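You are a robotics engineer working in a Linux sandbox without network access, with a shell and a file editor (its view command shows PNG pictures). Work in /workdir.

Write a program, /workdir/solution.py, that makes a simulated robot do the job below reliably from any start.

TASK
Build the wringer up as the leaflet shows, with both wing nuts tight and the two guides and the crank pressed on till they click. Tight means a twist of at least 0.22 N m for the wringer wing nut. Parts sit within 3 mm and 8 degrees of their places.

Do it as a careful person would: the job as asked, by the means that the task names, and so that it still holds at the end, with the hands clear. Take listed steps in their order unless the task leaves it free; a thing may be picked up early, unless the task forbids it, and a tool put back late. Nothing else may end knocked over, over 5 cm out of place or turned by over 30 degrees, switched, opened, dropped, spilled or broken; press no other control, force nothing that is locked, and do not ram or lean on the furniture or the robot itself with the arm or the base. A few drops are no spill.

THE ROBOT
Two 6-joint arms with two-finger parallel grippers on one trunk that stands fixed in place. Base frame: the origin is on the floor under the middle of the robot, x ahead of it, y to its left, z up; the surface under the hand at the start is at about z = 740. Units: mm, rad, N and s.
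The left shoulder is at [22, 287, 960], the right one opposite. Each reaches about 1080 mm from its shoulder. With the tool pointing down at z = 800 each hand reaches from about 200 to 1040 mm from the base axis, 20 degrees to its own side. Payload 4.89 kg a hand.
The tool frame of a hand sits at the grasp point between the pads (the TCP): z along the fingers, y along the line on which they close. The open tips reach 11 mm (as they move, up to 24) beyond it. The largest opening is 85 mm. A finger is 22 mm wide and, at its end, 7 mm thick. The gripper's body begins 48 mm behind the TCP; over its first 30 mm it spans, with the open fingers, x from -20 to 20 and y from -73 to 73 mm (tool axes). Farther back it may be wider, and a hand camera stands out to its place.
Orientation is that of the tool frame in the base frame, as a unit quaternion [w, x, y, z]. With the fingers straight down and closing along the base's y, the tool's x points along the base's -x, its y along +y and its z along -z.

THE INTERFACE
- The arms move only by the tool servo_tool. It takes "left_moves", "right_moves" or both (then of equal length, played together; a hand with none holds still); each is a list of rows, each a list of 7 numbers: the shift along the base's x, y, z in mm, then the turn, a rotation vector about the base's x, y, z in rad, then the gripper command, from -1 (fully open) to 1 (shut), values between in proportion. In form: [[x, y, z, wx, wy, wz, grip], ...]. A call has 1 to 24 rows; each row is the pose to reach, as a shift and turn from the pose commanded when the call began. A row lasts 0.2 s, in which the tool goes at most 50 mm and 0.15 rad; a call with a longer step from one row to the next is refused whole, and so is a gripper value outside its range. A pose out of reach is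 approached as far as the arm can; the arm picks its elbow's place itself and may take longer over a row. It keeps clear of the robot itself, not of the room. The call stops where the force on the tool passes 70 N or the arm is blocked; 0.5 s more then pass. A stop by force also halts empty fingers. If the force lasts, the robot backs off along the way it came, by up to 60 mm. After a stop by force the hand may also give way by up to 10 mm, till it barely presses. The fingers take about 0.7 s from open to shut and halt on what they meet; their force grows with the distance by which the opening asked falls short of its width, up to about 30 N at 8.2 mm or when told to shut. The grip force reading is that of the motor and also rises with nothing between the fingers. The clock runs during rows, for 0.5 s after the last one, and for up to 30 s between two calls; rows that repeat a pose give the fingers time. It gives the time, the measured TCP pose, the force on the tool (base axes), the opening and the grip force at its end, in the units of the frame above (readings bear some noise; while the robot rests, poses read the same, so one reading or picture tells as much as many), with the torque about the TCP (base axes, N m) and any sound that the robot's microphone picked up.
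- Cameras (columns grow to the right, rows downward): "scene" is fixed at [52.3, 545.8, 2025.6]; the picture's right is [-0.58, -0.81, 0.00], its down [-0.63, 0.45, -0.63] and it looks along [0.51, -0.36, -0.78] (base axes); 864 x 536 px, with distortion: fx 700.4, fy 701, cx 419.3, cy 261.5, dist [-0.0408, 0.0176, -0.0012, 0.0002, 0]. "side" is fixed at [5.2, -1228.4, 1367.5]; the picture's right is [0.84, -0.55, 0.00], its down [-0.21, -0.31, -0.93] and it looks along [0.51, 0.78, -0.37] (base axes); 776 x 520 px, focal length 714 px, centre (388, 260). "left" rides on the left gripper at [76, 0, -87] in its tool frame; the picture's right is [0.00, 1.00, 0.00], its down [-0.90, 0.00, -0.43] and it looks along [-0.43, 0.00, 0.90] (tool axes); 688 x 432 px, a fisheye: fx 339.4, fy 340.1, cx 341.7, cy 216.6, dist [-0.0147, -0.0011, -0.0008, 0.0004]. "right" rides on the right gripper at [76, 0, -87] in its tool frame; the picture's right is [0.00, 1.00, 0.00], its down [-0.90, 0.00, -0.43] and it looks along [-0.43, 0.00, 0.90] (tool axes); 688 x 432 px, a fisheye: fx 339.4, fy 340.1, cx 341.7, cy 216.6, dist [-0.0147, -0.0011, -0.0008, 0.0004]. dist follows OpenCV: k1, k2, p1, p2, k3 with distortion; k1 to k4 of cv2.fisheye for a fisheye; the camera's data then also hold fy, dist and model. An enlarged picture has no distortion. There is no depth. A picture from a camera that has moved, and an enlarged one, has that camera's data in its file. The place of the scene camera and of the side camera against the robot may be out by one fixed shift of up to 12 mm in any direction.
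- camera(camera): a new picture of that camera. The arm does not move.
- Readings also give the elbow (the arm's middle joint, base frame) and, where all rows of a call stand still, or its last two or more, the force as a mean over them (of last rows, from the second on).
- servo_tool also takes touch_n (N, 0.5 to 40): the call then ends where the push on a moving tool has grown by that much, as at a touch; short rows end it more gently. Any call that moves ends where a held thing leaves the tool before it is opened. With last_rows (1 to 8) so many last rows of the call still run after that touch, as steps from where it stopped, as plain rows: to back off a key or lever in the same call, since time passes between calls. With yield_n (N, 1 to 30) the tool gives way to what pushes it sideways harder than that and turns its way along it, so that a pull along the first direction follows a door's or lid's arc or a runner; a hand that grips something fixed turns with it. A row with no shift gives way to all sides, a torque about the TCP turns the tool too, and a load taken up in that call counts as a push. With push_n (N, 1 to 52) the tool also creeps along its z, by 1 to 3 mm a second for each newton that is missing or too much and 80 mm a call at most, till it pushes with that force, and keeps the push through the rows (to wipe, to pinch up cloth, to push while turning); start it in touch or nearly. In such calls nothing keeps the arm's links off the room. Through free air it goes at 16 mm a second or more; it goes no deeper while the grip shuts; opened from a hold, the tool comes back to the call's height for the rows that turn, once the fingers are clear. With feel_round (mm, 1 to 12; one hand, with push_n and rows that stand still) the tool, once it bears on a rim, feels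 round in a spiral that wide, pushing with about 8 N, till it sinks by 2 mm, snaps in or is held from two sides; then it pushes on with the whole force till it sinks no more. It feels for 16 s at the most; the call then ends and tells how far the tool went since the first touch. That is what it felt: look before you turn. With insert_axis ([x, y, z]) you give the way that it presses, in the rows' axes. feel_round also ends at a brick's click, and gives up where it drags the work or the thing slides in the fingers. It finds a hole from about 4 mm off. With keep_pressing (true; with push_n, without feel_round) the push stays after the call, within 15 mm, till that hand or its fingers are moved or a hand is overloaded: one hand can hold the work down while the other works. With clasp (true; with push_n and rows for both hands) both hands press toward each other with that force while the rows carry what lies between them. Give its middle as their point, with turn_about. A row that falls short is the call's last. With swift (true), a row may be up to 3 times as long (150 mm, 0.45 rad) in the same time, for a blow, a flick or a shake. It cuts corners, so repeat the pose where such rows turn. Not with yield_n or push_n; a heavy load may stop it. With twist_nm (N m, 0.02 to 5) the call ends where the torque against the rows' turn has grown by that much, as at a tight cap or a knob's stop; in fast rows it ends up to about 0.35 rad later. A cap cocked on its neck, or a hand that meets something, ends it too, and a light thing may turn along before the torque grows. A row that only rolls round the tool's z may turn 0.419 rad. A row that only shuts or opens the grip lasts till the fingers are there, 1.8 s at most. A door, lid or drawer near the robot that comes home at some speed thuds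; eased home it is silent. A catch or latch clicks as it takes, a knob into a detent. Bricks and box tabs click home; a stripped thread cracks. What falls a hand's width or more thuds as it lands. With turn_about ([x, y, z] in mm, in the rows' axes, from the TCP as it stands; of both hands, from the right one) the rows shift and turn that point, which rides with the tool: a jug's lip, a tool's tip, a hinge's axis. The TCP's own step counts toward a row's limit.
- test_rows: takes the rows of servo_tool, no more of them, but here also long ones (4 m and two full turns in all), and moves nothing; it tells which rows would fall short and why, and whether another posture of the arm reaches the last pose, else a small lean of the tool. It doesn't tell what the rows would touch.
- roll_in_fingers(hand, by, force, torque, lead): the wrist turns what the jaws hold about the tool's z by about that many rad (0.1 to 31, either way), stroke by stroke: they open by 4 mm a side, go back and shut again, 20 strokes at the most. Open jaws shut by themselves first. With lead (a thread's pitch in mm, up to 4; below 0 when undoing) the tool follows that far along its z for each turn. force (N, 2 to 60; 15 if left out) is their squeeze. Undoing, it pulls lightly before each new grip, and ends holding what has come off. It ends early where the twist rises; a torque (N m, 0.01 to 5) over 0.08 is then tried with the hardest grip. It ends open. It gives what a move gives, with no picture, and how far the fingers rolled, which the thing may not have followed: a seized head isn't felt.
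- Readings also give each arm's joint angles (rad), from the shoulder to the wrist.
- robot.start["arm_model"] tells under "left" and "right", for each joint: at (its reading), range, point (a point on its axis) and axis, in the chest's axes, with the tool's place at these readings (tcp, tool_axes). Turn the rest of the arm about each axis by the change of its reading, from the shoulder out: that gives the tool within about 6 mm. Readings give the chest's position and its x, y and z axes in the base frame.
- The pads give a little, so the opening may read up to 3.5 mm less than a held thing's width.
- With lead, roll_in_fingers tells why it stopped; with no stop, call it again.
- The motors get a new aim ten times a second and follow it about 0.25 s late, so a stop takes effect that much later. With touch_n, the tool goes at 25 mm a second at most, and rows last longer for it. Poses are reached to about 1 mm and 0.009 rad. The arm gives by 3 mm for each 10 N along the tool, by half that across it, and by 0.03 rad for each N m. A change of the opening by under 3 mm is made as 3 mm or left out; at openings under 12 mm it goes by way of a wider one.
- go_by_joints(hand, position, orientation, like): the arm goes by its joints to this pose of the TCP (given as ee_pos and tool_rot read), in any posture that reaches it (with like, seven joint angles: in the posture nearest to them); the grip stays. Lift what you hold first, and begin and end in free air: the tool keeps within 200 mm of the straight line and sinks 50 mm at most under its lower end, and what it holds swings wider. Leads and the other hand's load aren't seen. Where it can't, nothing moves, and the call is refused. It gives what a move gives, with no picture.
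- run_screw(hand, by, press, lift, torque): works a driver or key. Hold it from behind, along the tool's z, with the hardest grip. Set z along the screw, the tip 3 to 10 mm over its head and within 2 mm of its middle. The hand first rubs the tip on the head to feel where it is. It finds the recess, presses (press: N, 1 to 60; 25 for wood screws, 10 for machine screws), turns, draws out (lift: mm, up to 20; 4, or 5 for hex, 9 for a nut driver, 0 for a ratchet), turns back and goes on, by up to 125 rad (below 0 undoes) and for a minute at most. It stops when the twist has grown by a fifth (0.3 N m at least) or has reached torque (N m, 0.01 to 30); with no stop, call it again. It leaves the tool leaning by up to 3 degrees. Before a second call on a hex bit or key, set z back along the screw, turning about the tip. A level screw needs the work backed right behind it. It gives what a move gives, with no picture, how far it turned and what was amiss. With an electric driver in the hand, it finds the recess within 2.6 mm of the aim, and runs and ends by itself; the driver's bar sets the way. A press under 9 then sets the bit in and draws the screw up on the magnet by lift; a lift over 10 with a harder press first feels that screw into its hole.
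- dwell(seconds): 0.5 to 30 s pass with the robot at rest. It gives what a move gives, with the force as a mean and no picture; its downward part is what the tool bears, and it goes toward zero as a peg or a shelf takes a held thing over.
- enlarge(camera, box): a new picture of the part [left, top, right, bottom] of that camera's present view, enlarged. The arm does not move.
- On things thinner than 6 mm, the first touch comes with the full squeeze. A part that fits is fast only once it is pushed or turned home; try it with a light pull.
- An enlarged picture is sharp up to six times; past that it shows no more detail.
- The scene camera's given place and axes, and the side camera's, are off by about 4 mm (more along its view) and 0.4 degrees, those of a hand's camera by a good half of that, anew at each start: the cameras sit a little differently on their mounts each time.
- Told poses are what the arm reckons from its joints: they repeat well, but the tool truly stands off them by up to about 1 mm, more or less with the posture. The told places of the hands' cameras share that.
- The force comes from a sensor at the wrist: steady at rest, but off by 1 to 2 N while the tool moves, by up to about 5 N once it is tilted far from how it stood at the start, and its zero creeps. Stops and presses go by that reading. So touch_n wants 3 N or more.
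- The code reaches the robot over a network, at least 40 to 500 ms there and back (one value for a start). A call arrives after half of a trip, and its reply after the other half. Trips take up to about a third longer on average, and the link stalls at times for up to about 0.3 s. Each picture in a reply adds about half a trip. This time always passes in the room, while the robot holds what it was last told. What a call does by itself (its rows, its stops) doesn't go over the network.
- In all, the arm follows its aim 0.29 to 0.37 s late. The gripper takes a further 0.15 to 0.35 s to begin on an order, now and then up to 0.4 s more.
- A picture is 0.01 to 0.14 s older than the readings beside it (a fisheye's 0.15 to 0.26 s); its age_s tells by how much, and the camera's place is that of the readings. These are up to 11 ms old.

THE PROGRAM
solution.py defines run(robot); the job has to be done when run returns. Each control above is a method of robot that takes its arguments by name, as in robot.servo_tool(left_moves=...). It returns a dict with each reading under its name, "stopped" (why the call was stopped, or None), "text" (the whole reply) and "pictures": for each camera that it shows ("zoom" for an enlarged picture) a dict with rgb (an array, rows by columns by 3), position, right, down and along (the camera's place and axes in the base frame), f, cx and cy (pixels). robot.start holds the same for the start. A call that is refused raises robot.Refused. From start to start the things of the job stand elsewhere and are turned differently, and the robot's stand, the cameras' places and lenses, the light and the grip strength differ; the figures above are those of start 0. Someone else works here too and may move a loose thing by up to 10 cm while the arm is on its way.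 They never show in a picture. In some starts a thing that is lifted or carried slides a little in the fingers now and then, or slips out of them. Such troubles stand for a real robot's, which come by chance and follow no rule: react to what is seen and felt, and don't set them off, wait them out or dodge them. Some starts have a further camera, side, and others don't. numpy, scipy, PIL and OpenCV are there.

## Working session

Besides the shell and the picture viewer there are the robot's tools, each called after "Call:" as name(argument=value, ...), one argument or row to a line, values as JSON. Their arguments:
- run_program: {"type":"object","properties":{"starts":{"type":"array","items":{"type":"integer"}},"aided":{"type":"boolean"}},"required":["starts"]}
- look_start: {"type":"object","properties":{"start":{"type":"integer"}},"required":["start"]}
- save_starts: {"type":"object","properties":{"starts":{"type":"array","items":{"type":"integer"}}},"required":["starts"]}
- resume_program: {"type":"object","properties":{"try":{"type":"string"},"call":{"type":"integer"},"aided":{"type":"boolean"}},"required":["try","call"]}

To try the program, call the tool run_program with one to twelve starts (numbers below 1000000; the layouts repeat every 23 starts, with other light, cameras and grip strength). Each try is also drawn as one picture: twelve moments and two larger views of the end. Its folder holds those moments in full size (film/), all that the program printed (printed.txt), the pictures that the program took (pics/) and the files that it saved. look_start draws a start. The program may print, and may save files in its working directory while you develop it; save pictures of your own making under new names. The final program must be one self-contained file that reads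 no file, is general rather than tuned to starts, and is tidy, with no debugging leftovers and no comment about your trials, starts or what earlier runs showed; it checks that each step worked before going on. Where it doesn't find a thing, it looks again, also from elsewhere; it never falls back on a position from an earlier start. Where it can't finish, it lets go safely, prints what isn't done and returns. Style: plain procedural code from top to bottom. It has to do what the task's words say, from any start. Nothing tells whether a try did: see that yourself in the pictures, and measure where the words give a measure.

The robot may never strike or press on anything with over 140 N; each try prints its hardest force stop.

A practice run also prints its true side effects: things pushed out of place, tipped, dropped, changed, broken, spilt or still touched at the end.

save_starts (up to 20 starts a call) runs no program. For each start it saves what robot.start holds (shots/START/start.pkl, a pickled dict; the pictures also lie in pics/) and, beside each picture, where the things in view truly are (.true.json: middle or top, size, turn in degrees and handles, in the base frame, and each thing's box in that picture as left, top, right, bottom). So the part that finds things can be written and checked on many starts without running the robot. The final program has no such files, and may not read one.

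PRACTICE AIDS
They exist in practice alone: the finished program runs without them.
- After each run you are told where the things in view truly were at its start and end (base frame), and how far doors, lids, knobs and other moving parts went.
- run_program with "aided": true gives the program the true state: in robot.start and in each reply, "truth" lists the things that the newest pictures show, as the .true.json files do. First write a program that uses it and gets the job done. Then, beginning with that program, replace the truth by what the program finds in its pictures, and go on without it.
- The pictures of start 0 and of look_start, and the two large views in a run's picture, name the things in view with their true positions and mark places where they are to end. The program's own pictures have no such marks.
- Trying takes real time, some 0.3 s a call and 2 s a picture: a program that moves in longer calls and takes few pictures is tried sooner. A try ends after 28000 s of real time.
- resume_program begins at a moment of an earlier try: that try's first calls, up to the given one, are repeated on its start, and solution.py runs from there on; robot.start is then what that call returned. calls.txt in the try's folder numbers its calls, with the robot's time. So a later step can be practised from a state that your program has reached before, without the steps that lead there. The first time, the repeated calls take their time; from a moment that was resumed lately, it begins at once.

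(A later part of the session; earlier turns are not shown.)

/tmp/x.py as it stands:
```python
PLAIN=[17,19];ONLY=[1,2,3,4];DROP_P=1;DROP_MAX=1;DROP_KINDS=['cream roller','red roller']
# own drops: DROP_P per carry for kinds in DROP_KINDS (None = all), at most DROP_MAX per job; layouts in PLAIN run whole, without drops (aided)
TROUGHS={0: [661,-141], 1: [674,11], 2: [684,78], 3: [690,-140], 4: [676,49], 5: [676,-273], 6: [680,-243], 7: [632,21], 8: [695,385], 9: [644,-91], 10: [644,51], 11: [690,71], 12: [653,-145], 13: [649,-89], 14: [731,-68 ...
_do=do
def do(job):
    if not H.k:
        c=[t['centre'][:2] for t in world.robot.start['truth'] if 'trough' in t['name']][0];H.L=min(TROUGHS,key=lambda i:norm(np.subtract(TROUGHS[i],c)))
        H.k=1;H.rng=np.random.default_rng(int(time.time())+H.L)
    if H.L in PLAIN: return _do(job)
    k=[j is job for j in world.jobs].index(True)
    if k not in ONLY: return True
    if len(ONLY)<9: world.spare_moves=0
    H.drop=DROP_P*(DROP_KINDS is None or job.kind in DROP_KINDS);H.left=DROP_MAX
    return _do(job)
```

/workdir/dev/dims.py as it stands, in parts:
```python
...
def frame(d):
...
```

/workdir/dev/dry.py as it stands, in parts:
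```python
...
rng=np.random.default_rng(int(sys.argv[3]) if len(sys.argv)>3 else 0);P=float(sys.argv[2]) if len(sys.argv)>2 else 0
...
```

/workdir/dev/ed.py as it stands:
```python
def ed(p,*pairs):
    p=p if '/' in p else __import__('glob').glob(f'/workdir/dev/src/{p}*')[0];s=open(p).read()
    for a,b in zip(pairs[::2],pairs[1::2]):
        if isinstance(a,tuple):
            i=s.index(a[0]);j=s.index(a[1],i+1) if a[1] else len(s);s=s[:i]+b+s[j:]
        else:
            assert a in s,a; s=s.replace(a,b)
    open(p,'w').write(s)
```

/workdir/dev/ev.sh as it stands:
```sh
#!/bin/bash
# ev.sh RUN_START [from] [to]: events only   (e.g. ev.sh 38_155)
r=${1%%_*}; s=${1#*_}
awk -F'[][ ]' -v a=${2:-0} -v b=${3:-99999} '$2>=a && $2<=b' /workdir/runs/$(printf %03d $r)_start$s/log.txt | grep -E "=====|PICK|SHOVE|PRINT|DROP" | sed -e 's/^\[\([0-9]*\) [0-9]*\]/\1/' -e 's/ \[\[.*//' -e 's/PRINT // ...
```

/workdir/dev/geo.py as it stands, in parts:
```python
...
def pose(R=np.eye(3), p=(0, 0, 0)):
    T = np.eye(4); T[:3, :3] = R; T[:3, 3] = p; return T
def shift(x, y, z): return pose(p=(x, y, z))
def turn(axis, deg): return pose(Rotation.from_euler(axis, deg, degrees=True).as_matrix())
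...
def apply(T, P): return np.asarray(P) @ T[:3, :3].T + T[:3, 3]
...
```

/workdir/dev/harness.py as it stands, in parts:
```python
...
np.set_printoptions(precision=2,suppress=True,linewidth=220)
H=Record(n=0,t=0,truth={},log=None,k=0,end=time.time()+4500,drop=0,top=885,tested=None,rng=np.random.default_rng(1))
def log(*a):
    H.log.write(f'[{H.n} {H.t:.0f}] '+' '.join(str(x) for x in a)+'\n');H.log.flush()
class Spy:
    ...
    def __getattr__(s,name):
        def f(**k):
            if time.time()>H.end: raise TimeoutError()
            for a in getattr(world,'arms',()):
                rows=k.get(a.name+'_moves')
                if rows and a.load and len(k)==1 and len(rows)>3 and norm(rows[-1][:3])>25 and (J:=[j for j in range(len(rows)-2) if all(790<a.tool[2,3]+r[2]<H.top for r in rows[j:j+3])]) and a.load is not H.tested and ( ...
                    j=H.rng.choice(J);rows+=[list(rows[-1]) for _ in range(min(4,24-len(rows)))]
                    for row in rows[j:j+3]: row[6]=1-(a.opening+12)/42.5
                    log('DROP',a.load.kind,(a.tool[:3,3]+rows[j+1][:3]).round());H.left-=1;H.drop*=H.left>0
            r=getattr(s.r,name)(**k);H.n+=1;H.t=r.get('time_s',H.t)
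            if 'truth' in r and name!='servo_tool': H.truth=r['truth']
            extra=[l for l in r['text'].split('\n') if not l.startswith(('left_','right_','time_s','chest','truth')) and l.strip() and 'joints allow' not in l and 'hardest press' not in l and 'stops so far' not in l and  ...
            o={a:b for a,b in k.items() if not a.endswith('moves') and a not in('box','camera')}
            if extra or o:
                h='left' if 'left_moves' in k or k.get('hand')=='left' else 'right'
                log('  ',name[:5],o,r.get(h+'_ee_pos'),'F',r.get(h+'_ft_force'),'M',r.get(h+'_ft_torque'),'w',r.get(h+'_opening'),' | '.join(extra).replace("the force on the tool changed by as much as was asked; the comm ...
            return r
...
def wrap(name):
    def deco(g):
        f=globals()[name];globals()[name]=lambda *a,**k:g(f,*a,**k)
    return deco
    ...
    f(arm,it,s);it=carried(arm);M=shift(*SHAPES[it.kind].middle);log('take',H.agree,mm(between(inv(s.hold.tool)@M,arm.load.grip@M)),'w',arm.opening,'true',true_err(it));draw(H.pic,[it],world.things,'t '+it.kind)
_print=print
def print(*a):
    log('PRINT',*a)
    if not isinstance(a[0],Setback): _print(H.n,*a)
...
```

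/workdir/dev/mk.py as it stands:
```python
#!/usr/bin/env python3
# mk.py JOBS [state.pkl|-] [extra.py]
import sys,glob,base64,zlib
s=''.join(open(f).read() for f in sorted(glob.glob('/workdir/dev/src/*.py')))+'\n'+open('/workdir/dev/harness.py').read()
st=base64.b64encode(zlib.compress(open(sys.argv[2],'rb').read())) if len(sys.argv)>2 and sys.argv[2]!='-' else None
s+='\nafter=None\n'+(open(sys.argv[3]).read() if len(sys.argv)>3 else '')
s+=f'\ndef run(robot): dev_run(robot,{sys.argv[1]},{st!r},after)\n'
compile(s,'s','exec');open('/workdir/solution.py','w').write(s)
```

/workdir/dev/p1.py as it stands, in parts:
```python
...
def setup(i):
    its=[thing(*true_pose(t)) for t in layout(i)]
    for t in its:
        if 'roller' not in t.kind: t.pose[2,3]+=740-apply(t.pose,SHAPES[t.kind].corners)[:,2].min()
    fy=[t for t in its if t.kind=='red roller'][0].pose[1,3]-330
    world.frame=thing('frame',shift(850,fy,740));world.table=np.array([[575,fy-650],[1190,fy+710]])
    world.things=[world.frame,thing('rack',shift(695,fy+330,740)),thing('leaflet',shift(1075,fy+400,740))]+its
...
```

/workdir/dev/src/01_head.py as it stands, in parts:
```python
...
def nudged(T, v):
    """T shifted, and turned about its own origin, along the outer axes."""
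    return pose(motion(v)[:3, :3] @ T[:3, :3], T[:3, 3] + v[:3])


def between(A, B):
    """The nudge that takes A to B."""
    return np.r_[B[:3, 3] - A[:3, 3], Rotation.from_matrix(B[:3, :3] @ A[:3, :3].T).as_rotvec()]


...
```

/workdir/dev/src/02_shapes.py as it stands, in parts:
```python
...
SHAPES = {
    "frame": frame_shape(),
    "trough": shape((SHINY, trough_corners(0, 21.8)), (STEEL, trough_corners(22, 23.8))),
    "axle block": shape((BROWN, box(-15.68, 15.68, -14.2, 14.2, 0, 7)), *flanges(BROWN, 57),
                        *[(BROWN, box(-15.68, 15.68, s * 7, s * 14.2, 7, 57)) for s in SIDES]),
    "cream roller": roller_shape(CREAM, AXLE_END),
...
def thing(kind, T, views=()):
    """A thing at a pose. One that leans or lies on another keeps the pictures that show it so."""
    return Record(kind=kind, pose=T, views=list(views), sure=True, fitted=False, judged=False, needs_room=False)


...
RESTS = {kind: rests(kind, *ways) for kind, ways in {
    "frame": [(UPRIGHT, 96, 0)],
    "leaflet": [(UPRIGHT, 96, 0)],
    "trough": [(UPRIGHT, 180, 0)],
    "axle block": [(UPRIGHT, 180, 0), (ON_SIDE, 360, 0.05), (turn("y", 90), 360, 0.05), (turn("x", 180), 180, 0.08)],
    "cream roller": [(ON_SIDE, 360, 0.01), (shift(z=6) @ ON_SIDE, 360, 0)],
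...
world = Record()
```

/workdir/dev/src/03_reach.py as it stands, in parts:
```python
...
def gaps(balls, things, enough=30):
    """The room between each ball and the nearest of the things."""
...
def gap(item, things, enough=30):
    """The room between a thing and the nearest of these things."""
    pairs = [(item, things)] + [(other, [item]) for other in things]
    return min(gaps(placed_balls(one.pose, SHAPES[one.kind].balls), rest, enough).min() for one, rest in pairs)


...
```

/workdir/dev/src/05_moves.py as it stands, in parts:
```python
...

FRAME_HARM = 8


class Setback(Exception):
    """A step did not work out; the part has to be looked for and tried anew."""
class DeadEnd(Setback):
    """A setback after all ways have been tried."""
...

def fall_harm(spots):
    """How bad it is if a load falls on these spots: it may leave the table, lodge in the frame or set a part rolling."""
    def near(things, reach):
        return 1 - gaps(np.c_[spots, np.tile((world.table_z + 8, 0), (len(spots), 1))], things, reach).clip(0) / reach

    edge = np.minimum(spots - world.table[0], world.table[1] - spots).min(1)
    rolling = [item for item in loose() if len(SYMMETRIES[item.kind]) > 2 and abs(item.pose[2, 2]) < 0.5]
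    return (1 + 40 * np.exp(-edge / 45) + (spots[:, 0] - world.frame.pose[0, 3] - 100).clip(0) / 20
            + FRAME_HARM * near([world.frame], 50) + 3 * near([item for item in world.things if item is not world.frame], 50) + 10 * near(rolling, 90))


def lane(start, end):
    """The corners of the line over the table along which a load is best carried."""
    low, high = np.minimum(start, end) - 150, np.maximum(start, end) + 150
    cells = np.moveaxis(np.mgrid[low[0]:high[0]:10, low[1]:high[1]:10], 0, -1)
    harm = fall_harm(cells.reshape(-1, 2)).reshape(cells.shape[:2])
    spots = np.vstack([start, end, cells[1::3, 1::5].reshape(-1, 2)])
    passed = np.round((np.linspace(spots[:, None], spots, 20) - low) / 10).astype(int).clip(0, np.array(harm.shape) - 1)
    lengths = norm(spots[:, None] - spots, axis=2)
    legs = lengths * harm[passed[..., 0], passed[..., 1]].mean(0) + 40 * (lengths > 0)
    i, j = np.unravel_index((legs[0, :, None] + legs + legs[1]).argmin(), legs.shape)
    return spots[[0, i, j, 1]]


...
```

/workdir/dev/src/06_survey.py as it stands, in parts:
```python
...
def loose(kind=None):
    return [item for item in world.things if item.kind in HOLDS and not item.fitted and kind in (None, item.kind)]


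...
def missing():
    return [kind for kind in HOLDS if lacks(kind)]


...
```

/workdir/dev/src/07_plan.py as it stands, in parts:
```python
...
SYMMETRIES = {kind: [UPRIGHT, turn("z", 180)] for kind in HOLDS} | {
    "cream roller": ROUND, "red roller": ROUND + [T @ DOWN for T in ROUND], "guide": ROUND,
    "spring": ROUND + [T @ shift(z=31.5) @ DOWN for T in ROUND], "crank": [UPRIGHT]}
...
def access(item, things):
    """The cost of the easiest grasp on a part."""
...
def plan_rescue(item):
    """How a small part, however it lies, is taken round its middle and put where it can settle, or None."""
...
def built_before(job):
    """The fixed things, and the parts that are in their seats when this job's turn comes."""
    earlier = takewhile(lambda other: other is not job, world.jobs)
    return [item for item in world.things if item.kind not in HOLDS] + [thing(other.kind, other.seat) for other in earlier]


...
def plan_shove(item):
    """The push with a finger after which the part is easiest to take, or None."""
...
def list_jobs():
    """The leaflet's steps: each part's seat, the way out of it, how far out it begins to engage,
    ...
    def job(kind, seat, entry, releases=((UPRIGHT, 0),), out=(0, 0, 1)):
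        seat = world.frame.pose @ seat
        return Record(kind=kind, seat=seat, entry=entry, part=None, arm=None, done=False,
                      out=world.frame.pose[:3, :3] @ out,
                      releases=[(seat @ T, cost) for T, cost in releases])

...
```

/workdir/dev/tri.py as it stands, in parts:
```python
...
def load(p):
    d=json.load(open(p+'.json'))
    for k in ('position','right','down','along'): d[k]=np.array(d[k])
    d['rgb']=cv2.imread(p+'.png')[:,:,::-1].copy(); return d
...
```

View /workdir/pics/m1.png

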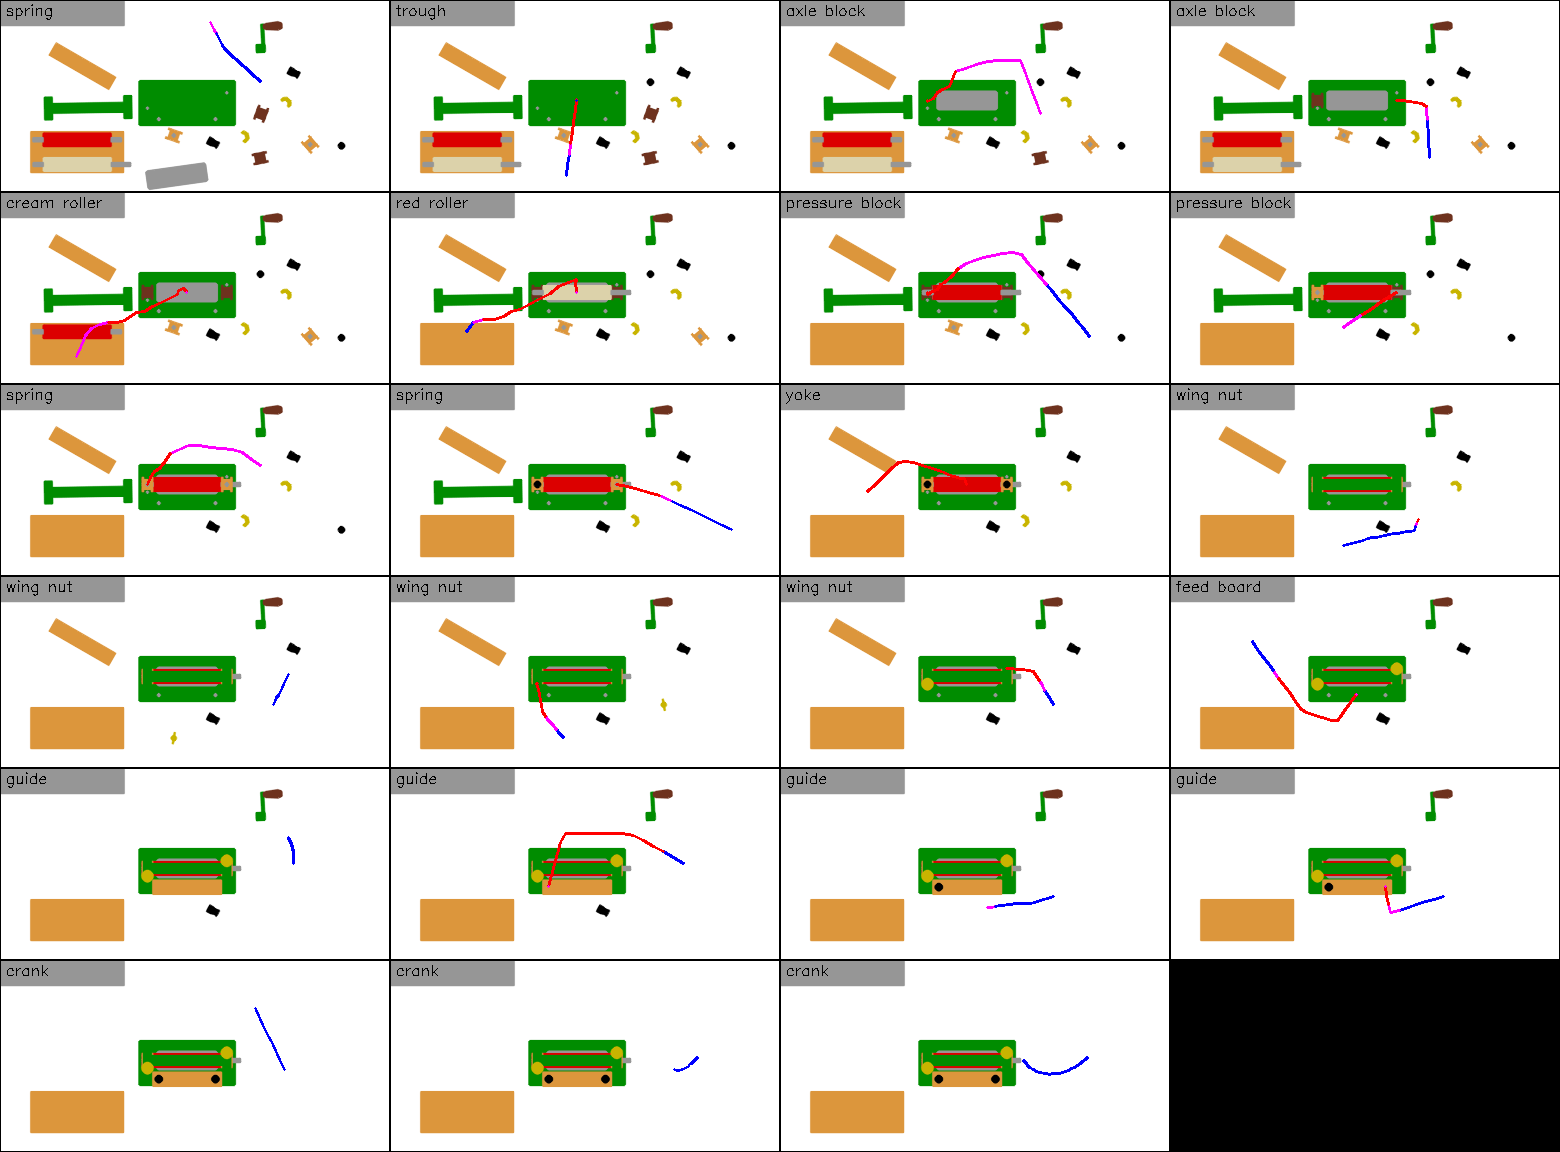

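```bash
cd /workdir/dev; cat > p13.py <<'E'
# where can a fallen small part be got at? p13.py LAYOUT JOB
exec(open('p1.py').read().split("if __name__")[0])
setup(int(sys.argv[1]));world.tried=[];world.jobs=list_jobs();job=world.jobs[int(sys.argv[2])];base=built_before(job);fy=world.frame.pose[1,3];rng=np.random.default_rng(0)
print(job.kind,'fy',fy,'  digit=access cost, r=rough grasp, s=shove, #=none; columns y-fy = 270..-270')
for x in (1090,1050,1010,970,945,925,895,810,790,760,740):
    row=''
    for y in range(270,-271,-45):
        rest,yaws,_=RESTS[job.kind][1];it=thing(job.kind,shift(x,fy+y,740+12*(775<x<909 and abs(y)<144))@turn('z',rng.uniform(0,360))@rest);world.things=base+[it]
        if gap(it,base)<-.7: row+='  .';continue
        c=access(it,base)
        row+='  '+(str(min(9,int(c))) if c<np.inf else 'r' if plan_rescue(it) else 's' if plan_shove(it) else '#')
    print(f'{x:5d}',row,flush=True)
E
(timeout 560 python3 p13.py 3 10 > /tmp/a.txt; ) & (timeout 560 python3 p13.py 4 13 > /tmp/b.txt); wait; cat /tmp/a.txt /tmp/b.txt
```

```text
wing nut fy -150.0   digit=access cost, r=rough grasp, s=shove, #=none; columns y-fy = 270..-270
 1090   .  .  #  #  #  #  #  #  r  r  0  1  0
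 1050   1  0  1  #  #  #  #  r  1  2  1  1  0
 1010   1  1  0  0  r  #  r  4  r  0  1  0  0
  970   0  0  1  0  s  #  r  1  r  0  0  0  0
  945   0  0  1  r  #  #  5  1  0  1  0  0  0
  925   0  0  2  s  #  .  .  r  .  .  0  0  0
  895   0  0  1  .  #  #  #  #  #  .  0  0  0
  810   0  0  1  .  .  .  .  #  .  .  1  0  0
  790   0  0  0  1  .  9  2  1  .  1  0  0  0
  760   .  2  0  1  .  1  1  1  1  1  0  0  0
  740   .  .  0  0  0  0  0  0  1  0  0  0  0
guide fy 50.0   digit=access cost, r=rough grasp, s=shove, #=none; columns y-fy = 270..-270
 1090   .  .  .  r  r  #  #  #  #  #  1  1  1
 1050   0  0  0  0  5  r  #  #  1  5  1  0  0
 1010   0  0  0  0  5  r  6  r  7  0  0  0  0
  970   0  0  0  0  1  r  8  2  8  0  0  0  0
  945   0  0  0  2  r  s  5  s  r  1  0  0  0
  925   0  0  0  .  .  .  #  #  #  r  0  0  0
  895   0  0  0  .  #  #  #  #  #  .  0  0  0
  810   0  0  0  .  .  .  #  .  .  .  0  0  0
```

```bash
cd /workdir/dev; cat > _p.py <<'E'
from ed import ed
ed('05','FRAME_HARM = 8\n\n\n','',('def fall_harm(spots):','def lane('),'''def fall_harm(spots):
    """How bad it is if a load falls on these spots.

    It may leave the table, get out of reach in or behind the frame, or set another part rolling.
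    """
    def near(things, reach):
        return 1 - gaps(np.c_[spots, np.tile((world.table_z + 8, 0), (len(spots), 1))], things, reach).clip(0) / reach

    edge = np.minimum(spots - world.table[0], world.table[1] - spots).min(1)
    x, y = (spots - world.frame.pose[:2, 3]).T
    rolling = [item for item in loose() if len(SYMMETRIES[item.kind]) > 2 and abs(item.pose[2, 2]) < 0.5]
    return (1 + 40 * np.exp(-edge / 45) + 12 * (1.5 + x / 70).clip(0, 1) * (3.5 - abs(y) / 60).clip(0, 1) + (x - 100).clip(0) / 20
            + 2 * near(world.things, 50) + 10 * near(rolling, 90))


''')
s=open('harness.py').read()
i=s.index("            for a in getattr(world,'arms',()):");j=s.index("            r=getattr(s.r,name)")
s=s[:i]+'''            for a in getattr(world,'arms',()):
                rows=k.get(a.name+'_moves')
                if rows and a.load and H.count is not None and len(k)==1:
                    if H.count<len(rows):
                        j=min(H.count,17);H.count=None;rows[:]=(rows+[list(rows[-1]) for _ in range(4)])[:j+4];rows+=[list(rows[-1]) for _ in range(3)]
                        for row in rows[j:j+3]: row[6]=1-(a.opening+12)/42.5
                        C=apply(nudged(a.aim,np.array(rows[j+1][:6]))@a.load.grip,SHAPES[a.load.kind].corners)
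                        log('DROP',a.load.kind,((C.min(0)+C.max(0))/2)[:2].round(),'h',round(C[:,2].min()-740),'v',(5*np.subtract(rows[j+2],rows[j+1])[:3]).round());H.left-=1;H.drop*=H.left>0
                    else: H.count-=len(rows)
'''+s[j:]
s=s.replace("drop=0,top=885,tested=None","drop=0,count=None,tested=None,lost=None").replace('time.time()+4500','time.time()+9000')
s=s.replace("_print=print\n","""@wrap('route')
def _(f,arm,goal):
    w=f(arm,goal);H.count=None
    if arm.load and arm.load is not H.tested:
        H.tested=arm.load;n=sum(int(max(norm(g[:3])/46,norm(g[3:])/.135)/.7)+1 for g in (between(A,B) for A,B in zip([arm.tool]+w,w)))
        if H.rng.random()<H.drop*min(1,n/30): H.count=int(H.rng.integers(max(1,n-2)))
    return w
@wrap('search')
def _(f,*a):
    m=missing();H.seen={};f(*a)
    if world.surveyed: log('AFTER',m,'still',missing(),[(n.split()[-2:],*v) for (n,_),v in H.seen.items() if any(all(w in n for w in k.split()) for k in m)])
_print=print
""").replace("H.truth=r['truth']","H.truth=r['truth'];getattr(H,'seen',{}).update({(t['name'],tuple(np.round(np.divide(t['centre'],15)))):([int(c) for c in t['centre']],int(t['yaw']),int(t['tilt'])) for t in H.truth})")
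open('harness.py','w').write(s)
open('e18.py','w').write('''# own drops anywhere along the carries; a failed job is skipped with those that need it
NEEDS={3:[1,2],4:[3],5:[4],6:[4],7:[5],8:[6],10:[9],11:[9],13:[12],14:[12],15:[3]}
H.failed=set();_work=work_at
def work_at(job):
    if H.n>H.job_end: raise DeadEnd('out of calls')
    try: _work(job)
    except DeadEnd: H.job_end=min(H.job_end,H.n+60);raise
_do=do
def do(job):
    k=[j is job for j in world.jobs].index(True)
    if not k: H.rng=np.random.default_rng(int(time.time()*1000)%10**9)
    if H.failed&set(NEEDS.get(k,())) or k not in ONLY: H.failed.add(k);return True
    H.drop=DROP_P;H.left=DROP_MAX;H.job_end=H.n+450
    if not _do(job): H.failed.add(k);print('FAILED',k,job.kind)
    return True
''')
E
python3 _p.py; sed -i 's/PRINT|DROP"/PRINT|DROP|AFTER"/' ev.sh; DRAW=1 python3 dry.py 20 2>&1 | tail -1
```

```text
345 calls 4.603224992752075
```

View /workdir/pics/m1.png

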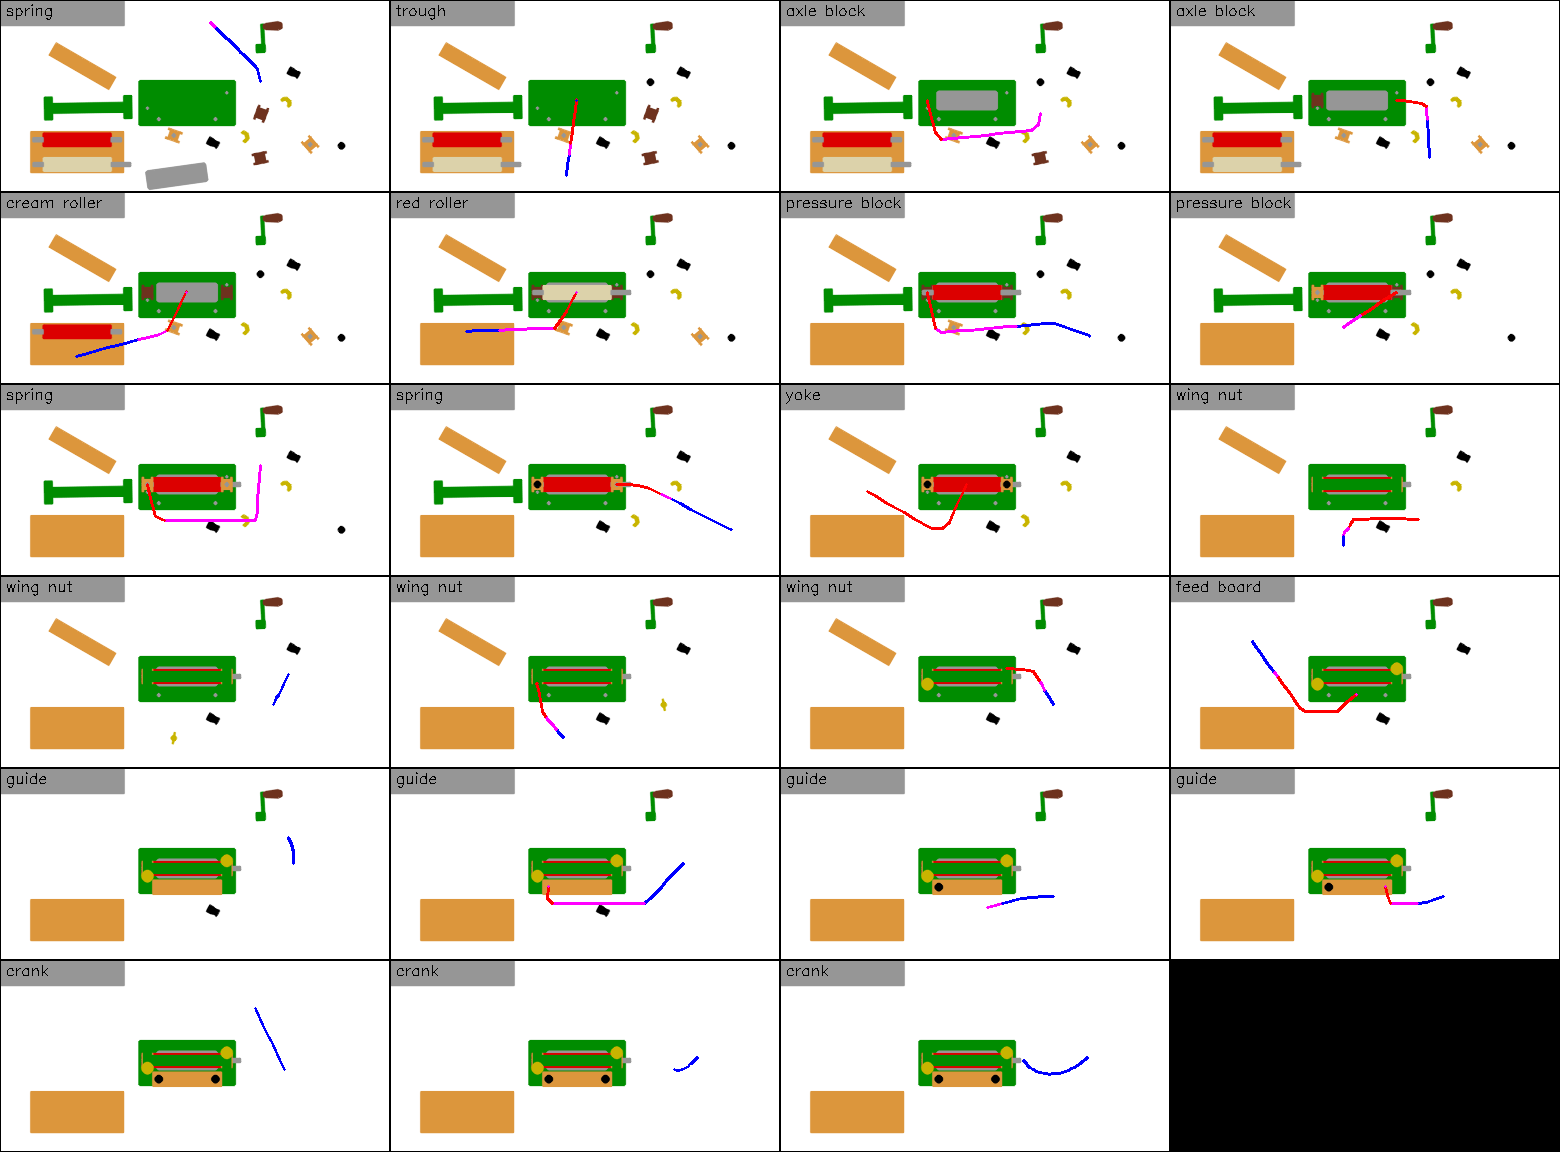

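```bash
cd /workdir/dev; (echo "ONLY=range(16);DROP_P=.6;DROP_MAX=2"; cat e18.py) > /tmp/x.py; ./mk.py 'range(16)' - /tmp/x.py; cat > /tmp/t.py <<'E'
import re
s=open('/workdir/dev/dry.py').read()
E
python3 - <<'E'
# smoke test of the drop injection without a robot
src=open('/workdir/solution.py').read();g={};exec(src,g)
import io,numpy as np
H=g['H'];H.log=io.StringIO();H.count=5;H.left=2;H.drop=.6
w=g['world'];R=g['Record'];w.arms=[R(name='left',opening=20,aim=np.eye(4),load=R(kind='guide',grip=np.eye(4)))]
class F:
    start={};Refused=Exception
    def servo_tool(s,left_moves): print(np.array(left_moves)[:,[0,6]].T);return dict(text='',time_s=1)
g['Spy'](F()).servo_tool(left_moves=[[10.*i,0,0,0,0,0,1] for i in range(1,8)]);print(H.log.getvalue())
E
```

```text
[[10.   20.   30.   40.   50.   60.   70.   70.   70.   70.   70.   70.  ]
 [ 1.    1.    1.    1.    1.    0.25  0.25  0.25  1.    1.    1.    1.  ]]
[0 0] DROP guide [70.  0.] h -740 v [0. 0. 0.]
```

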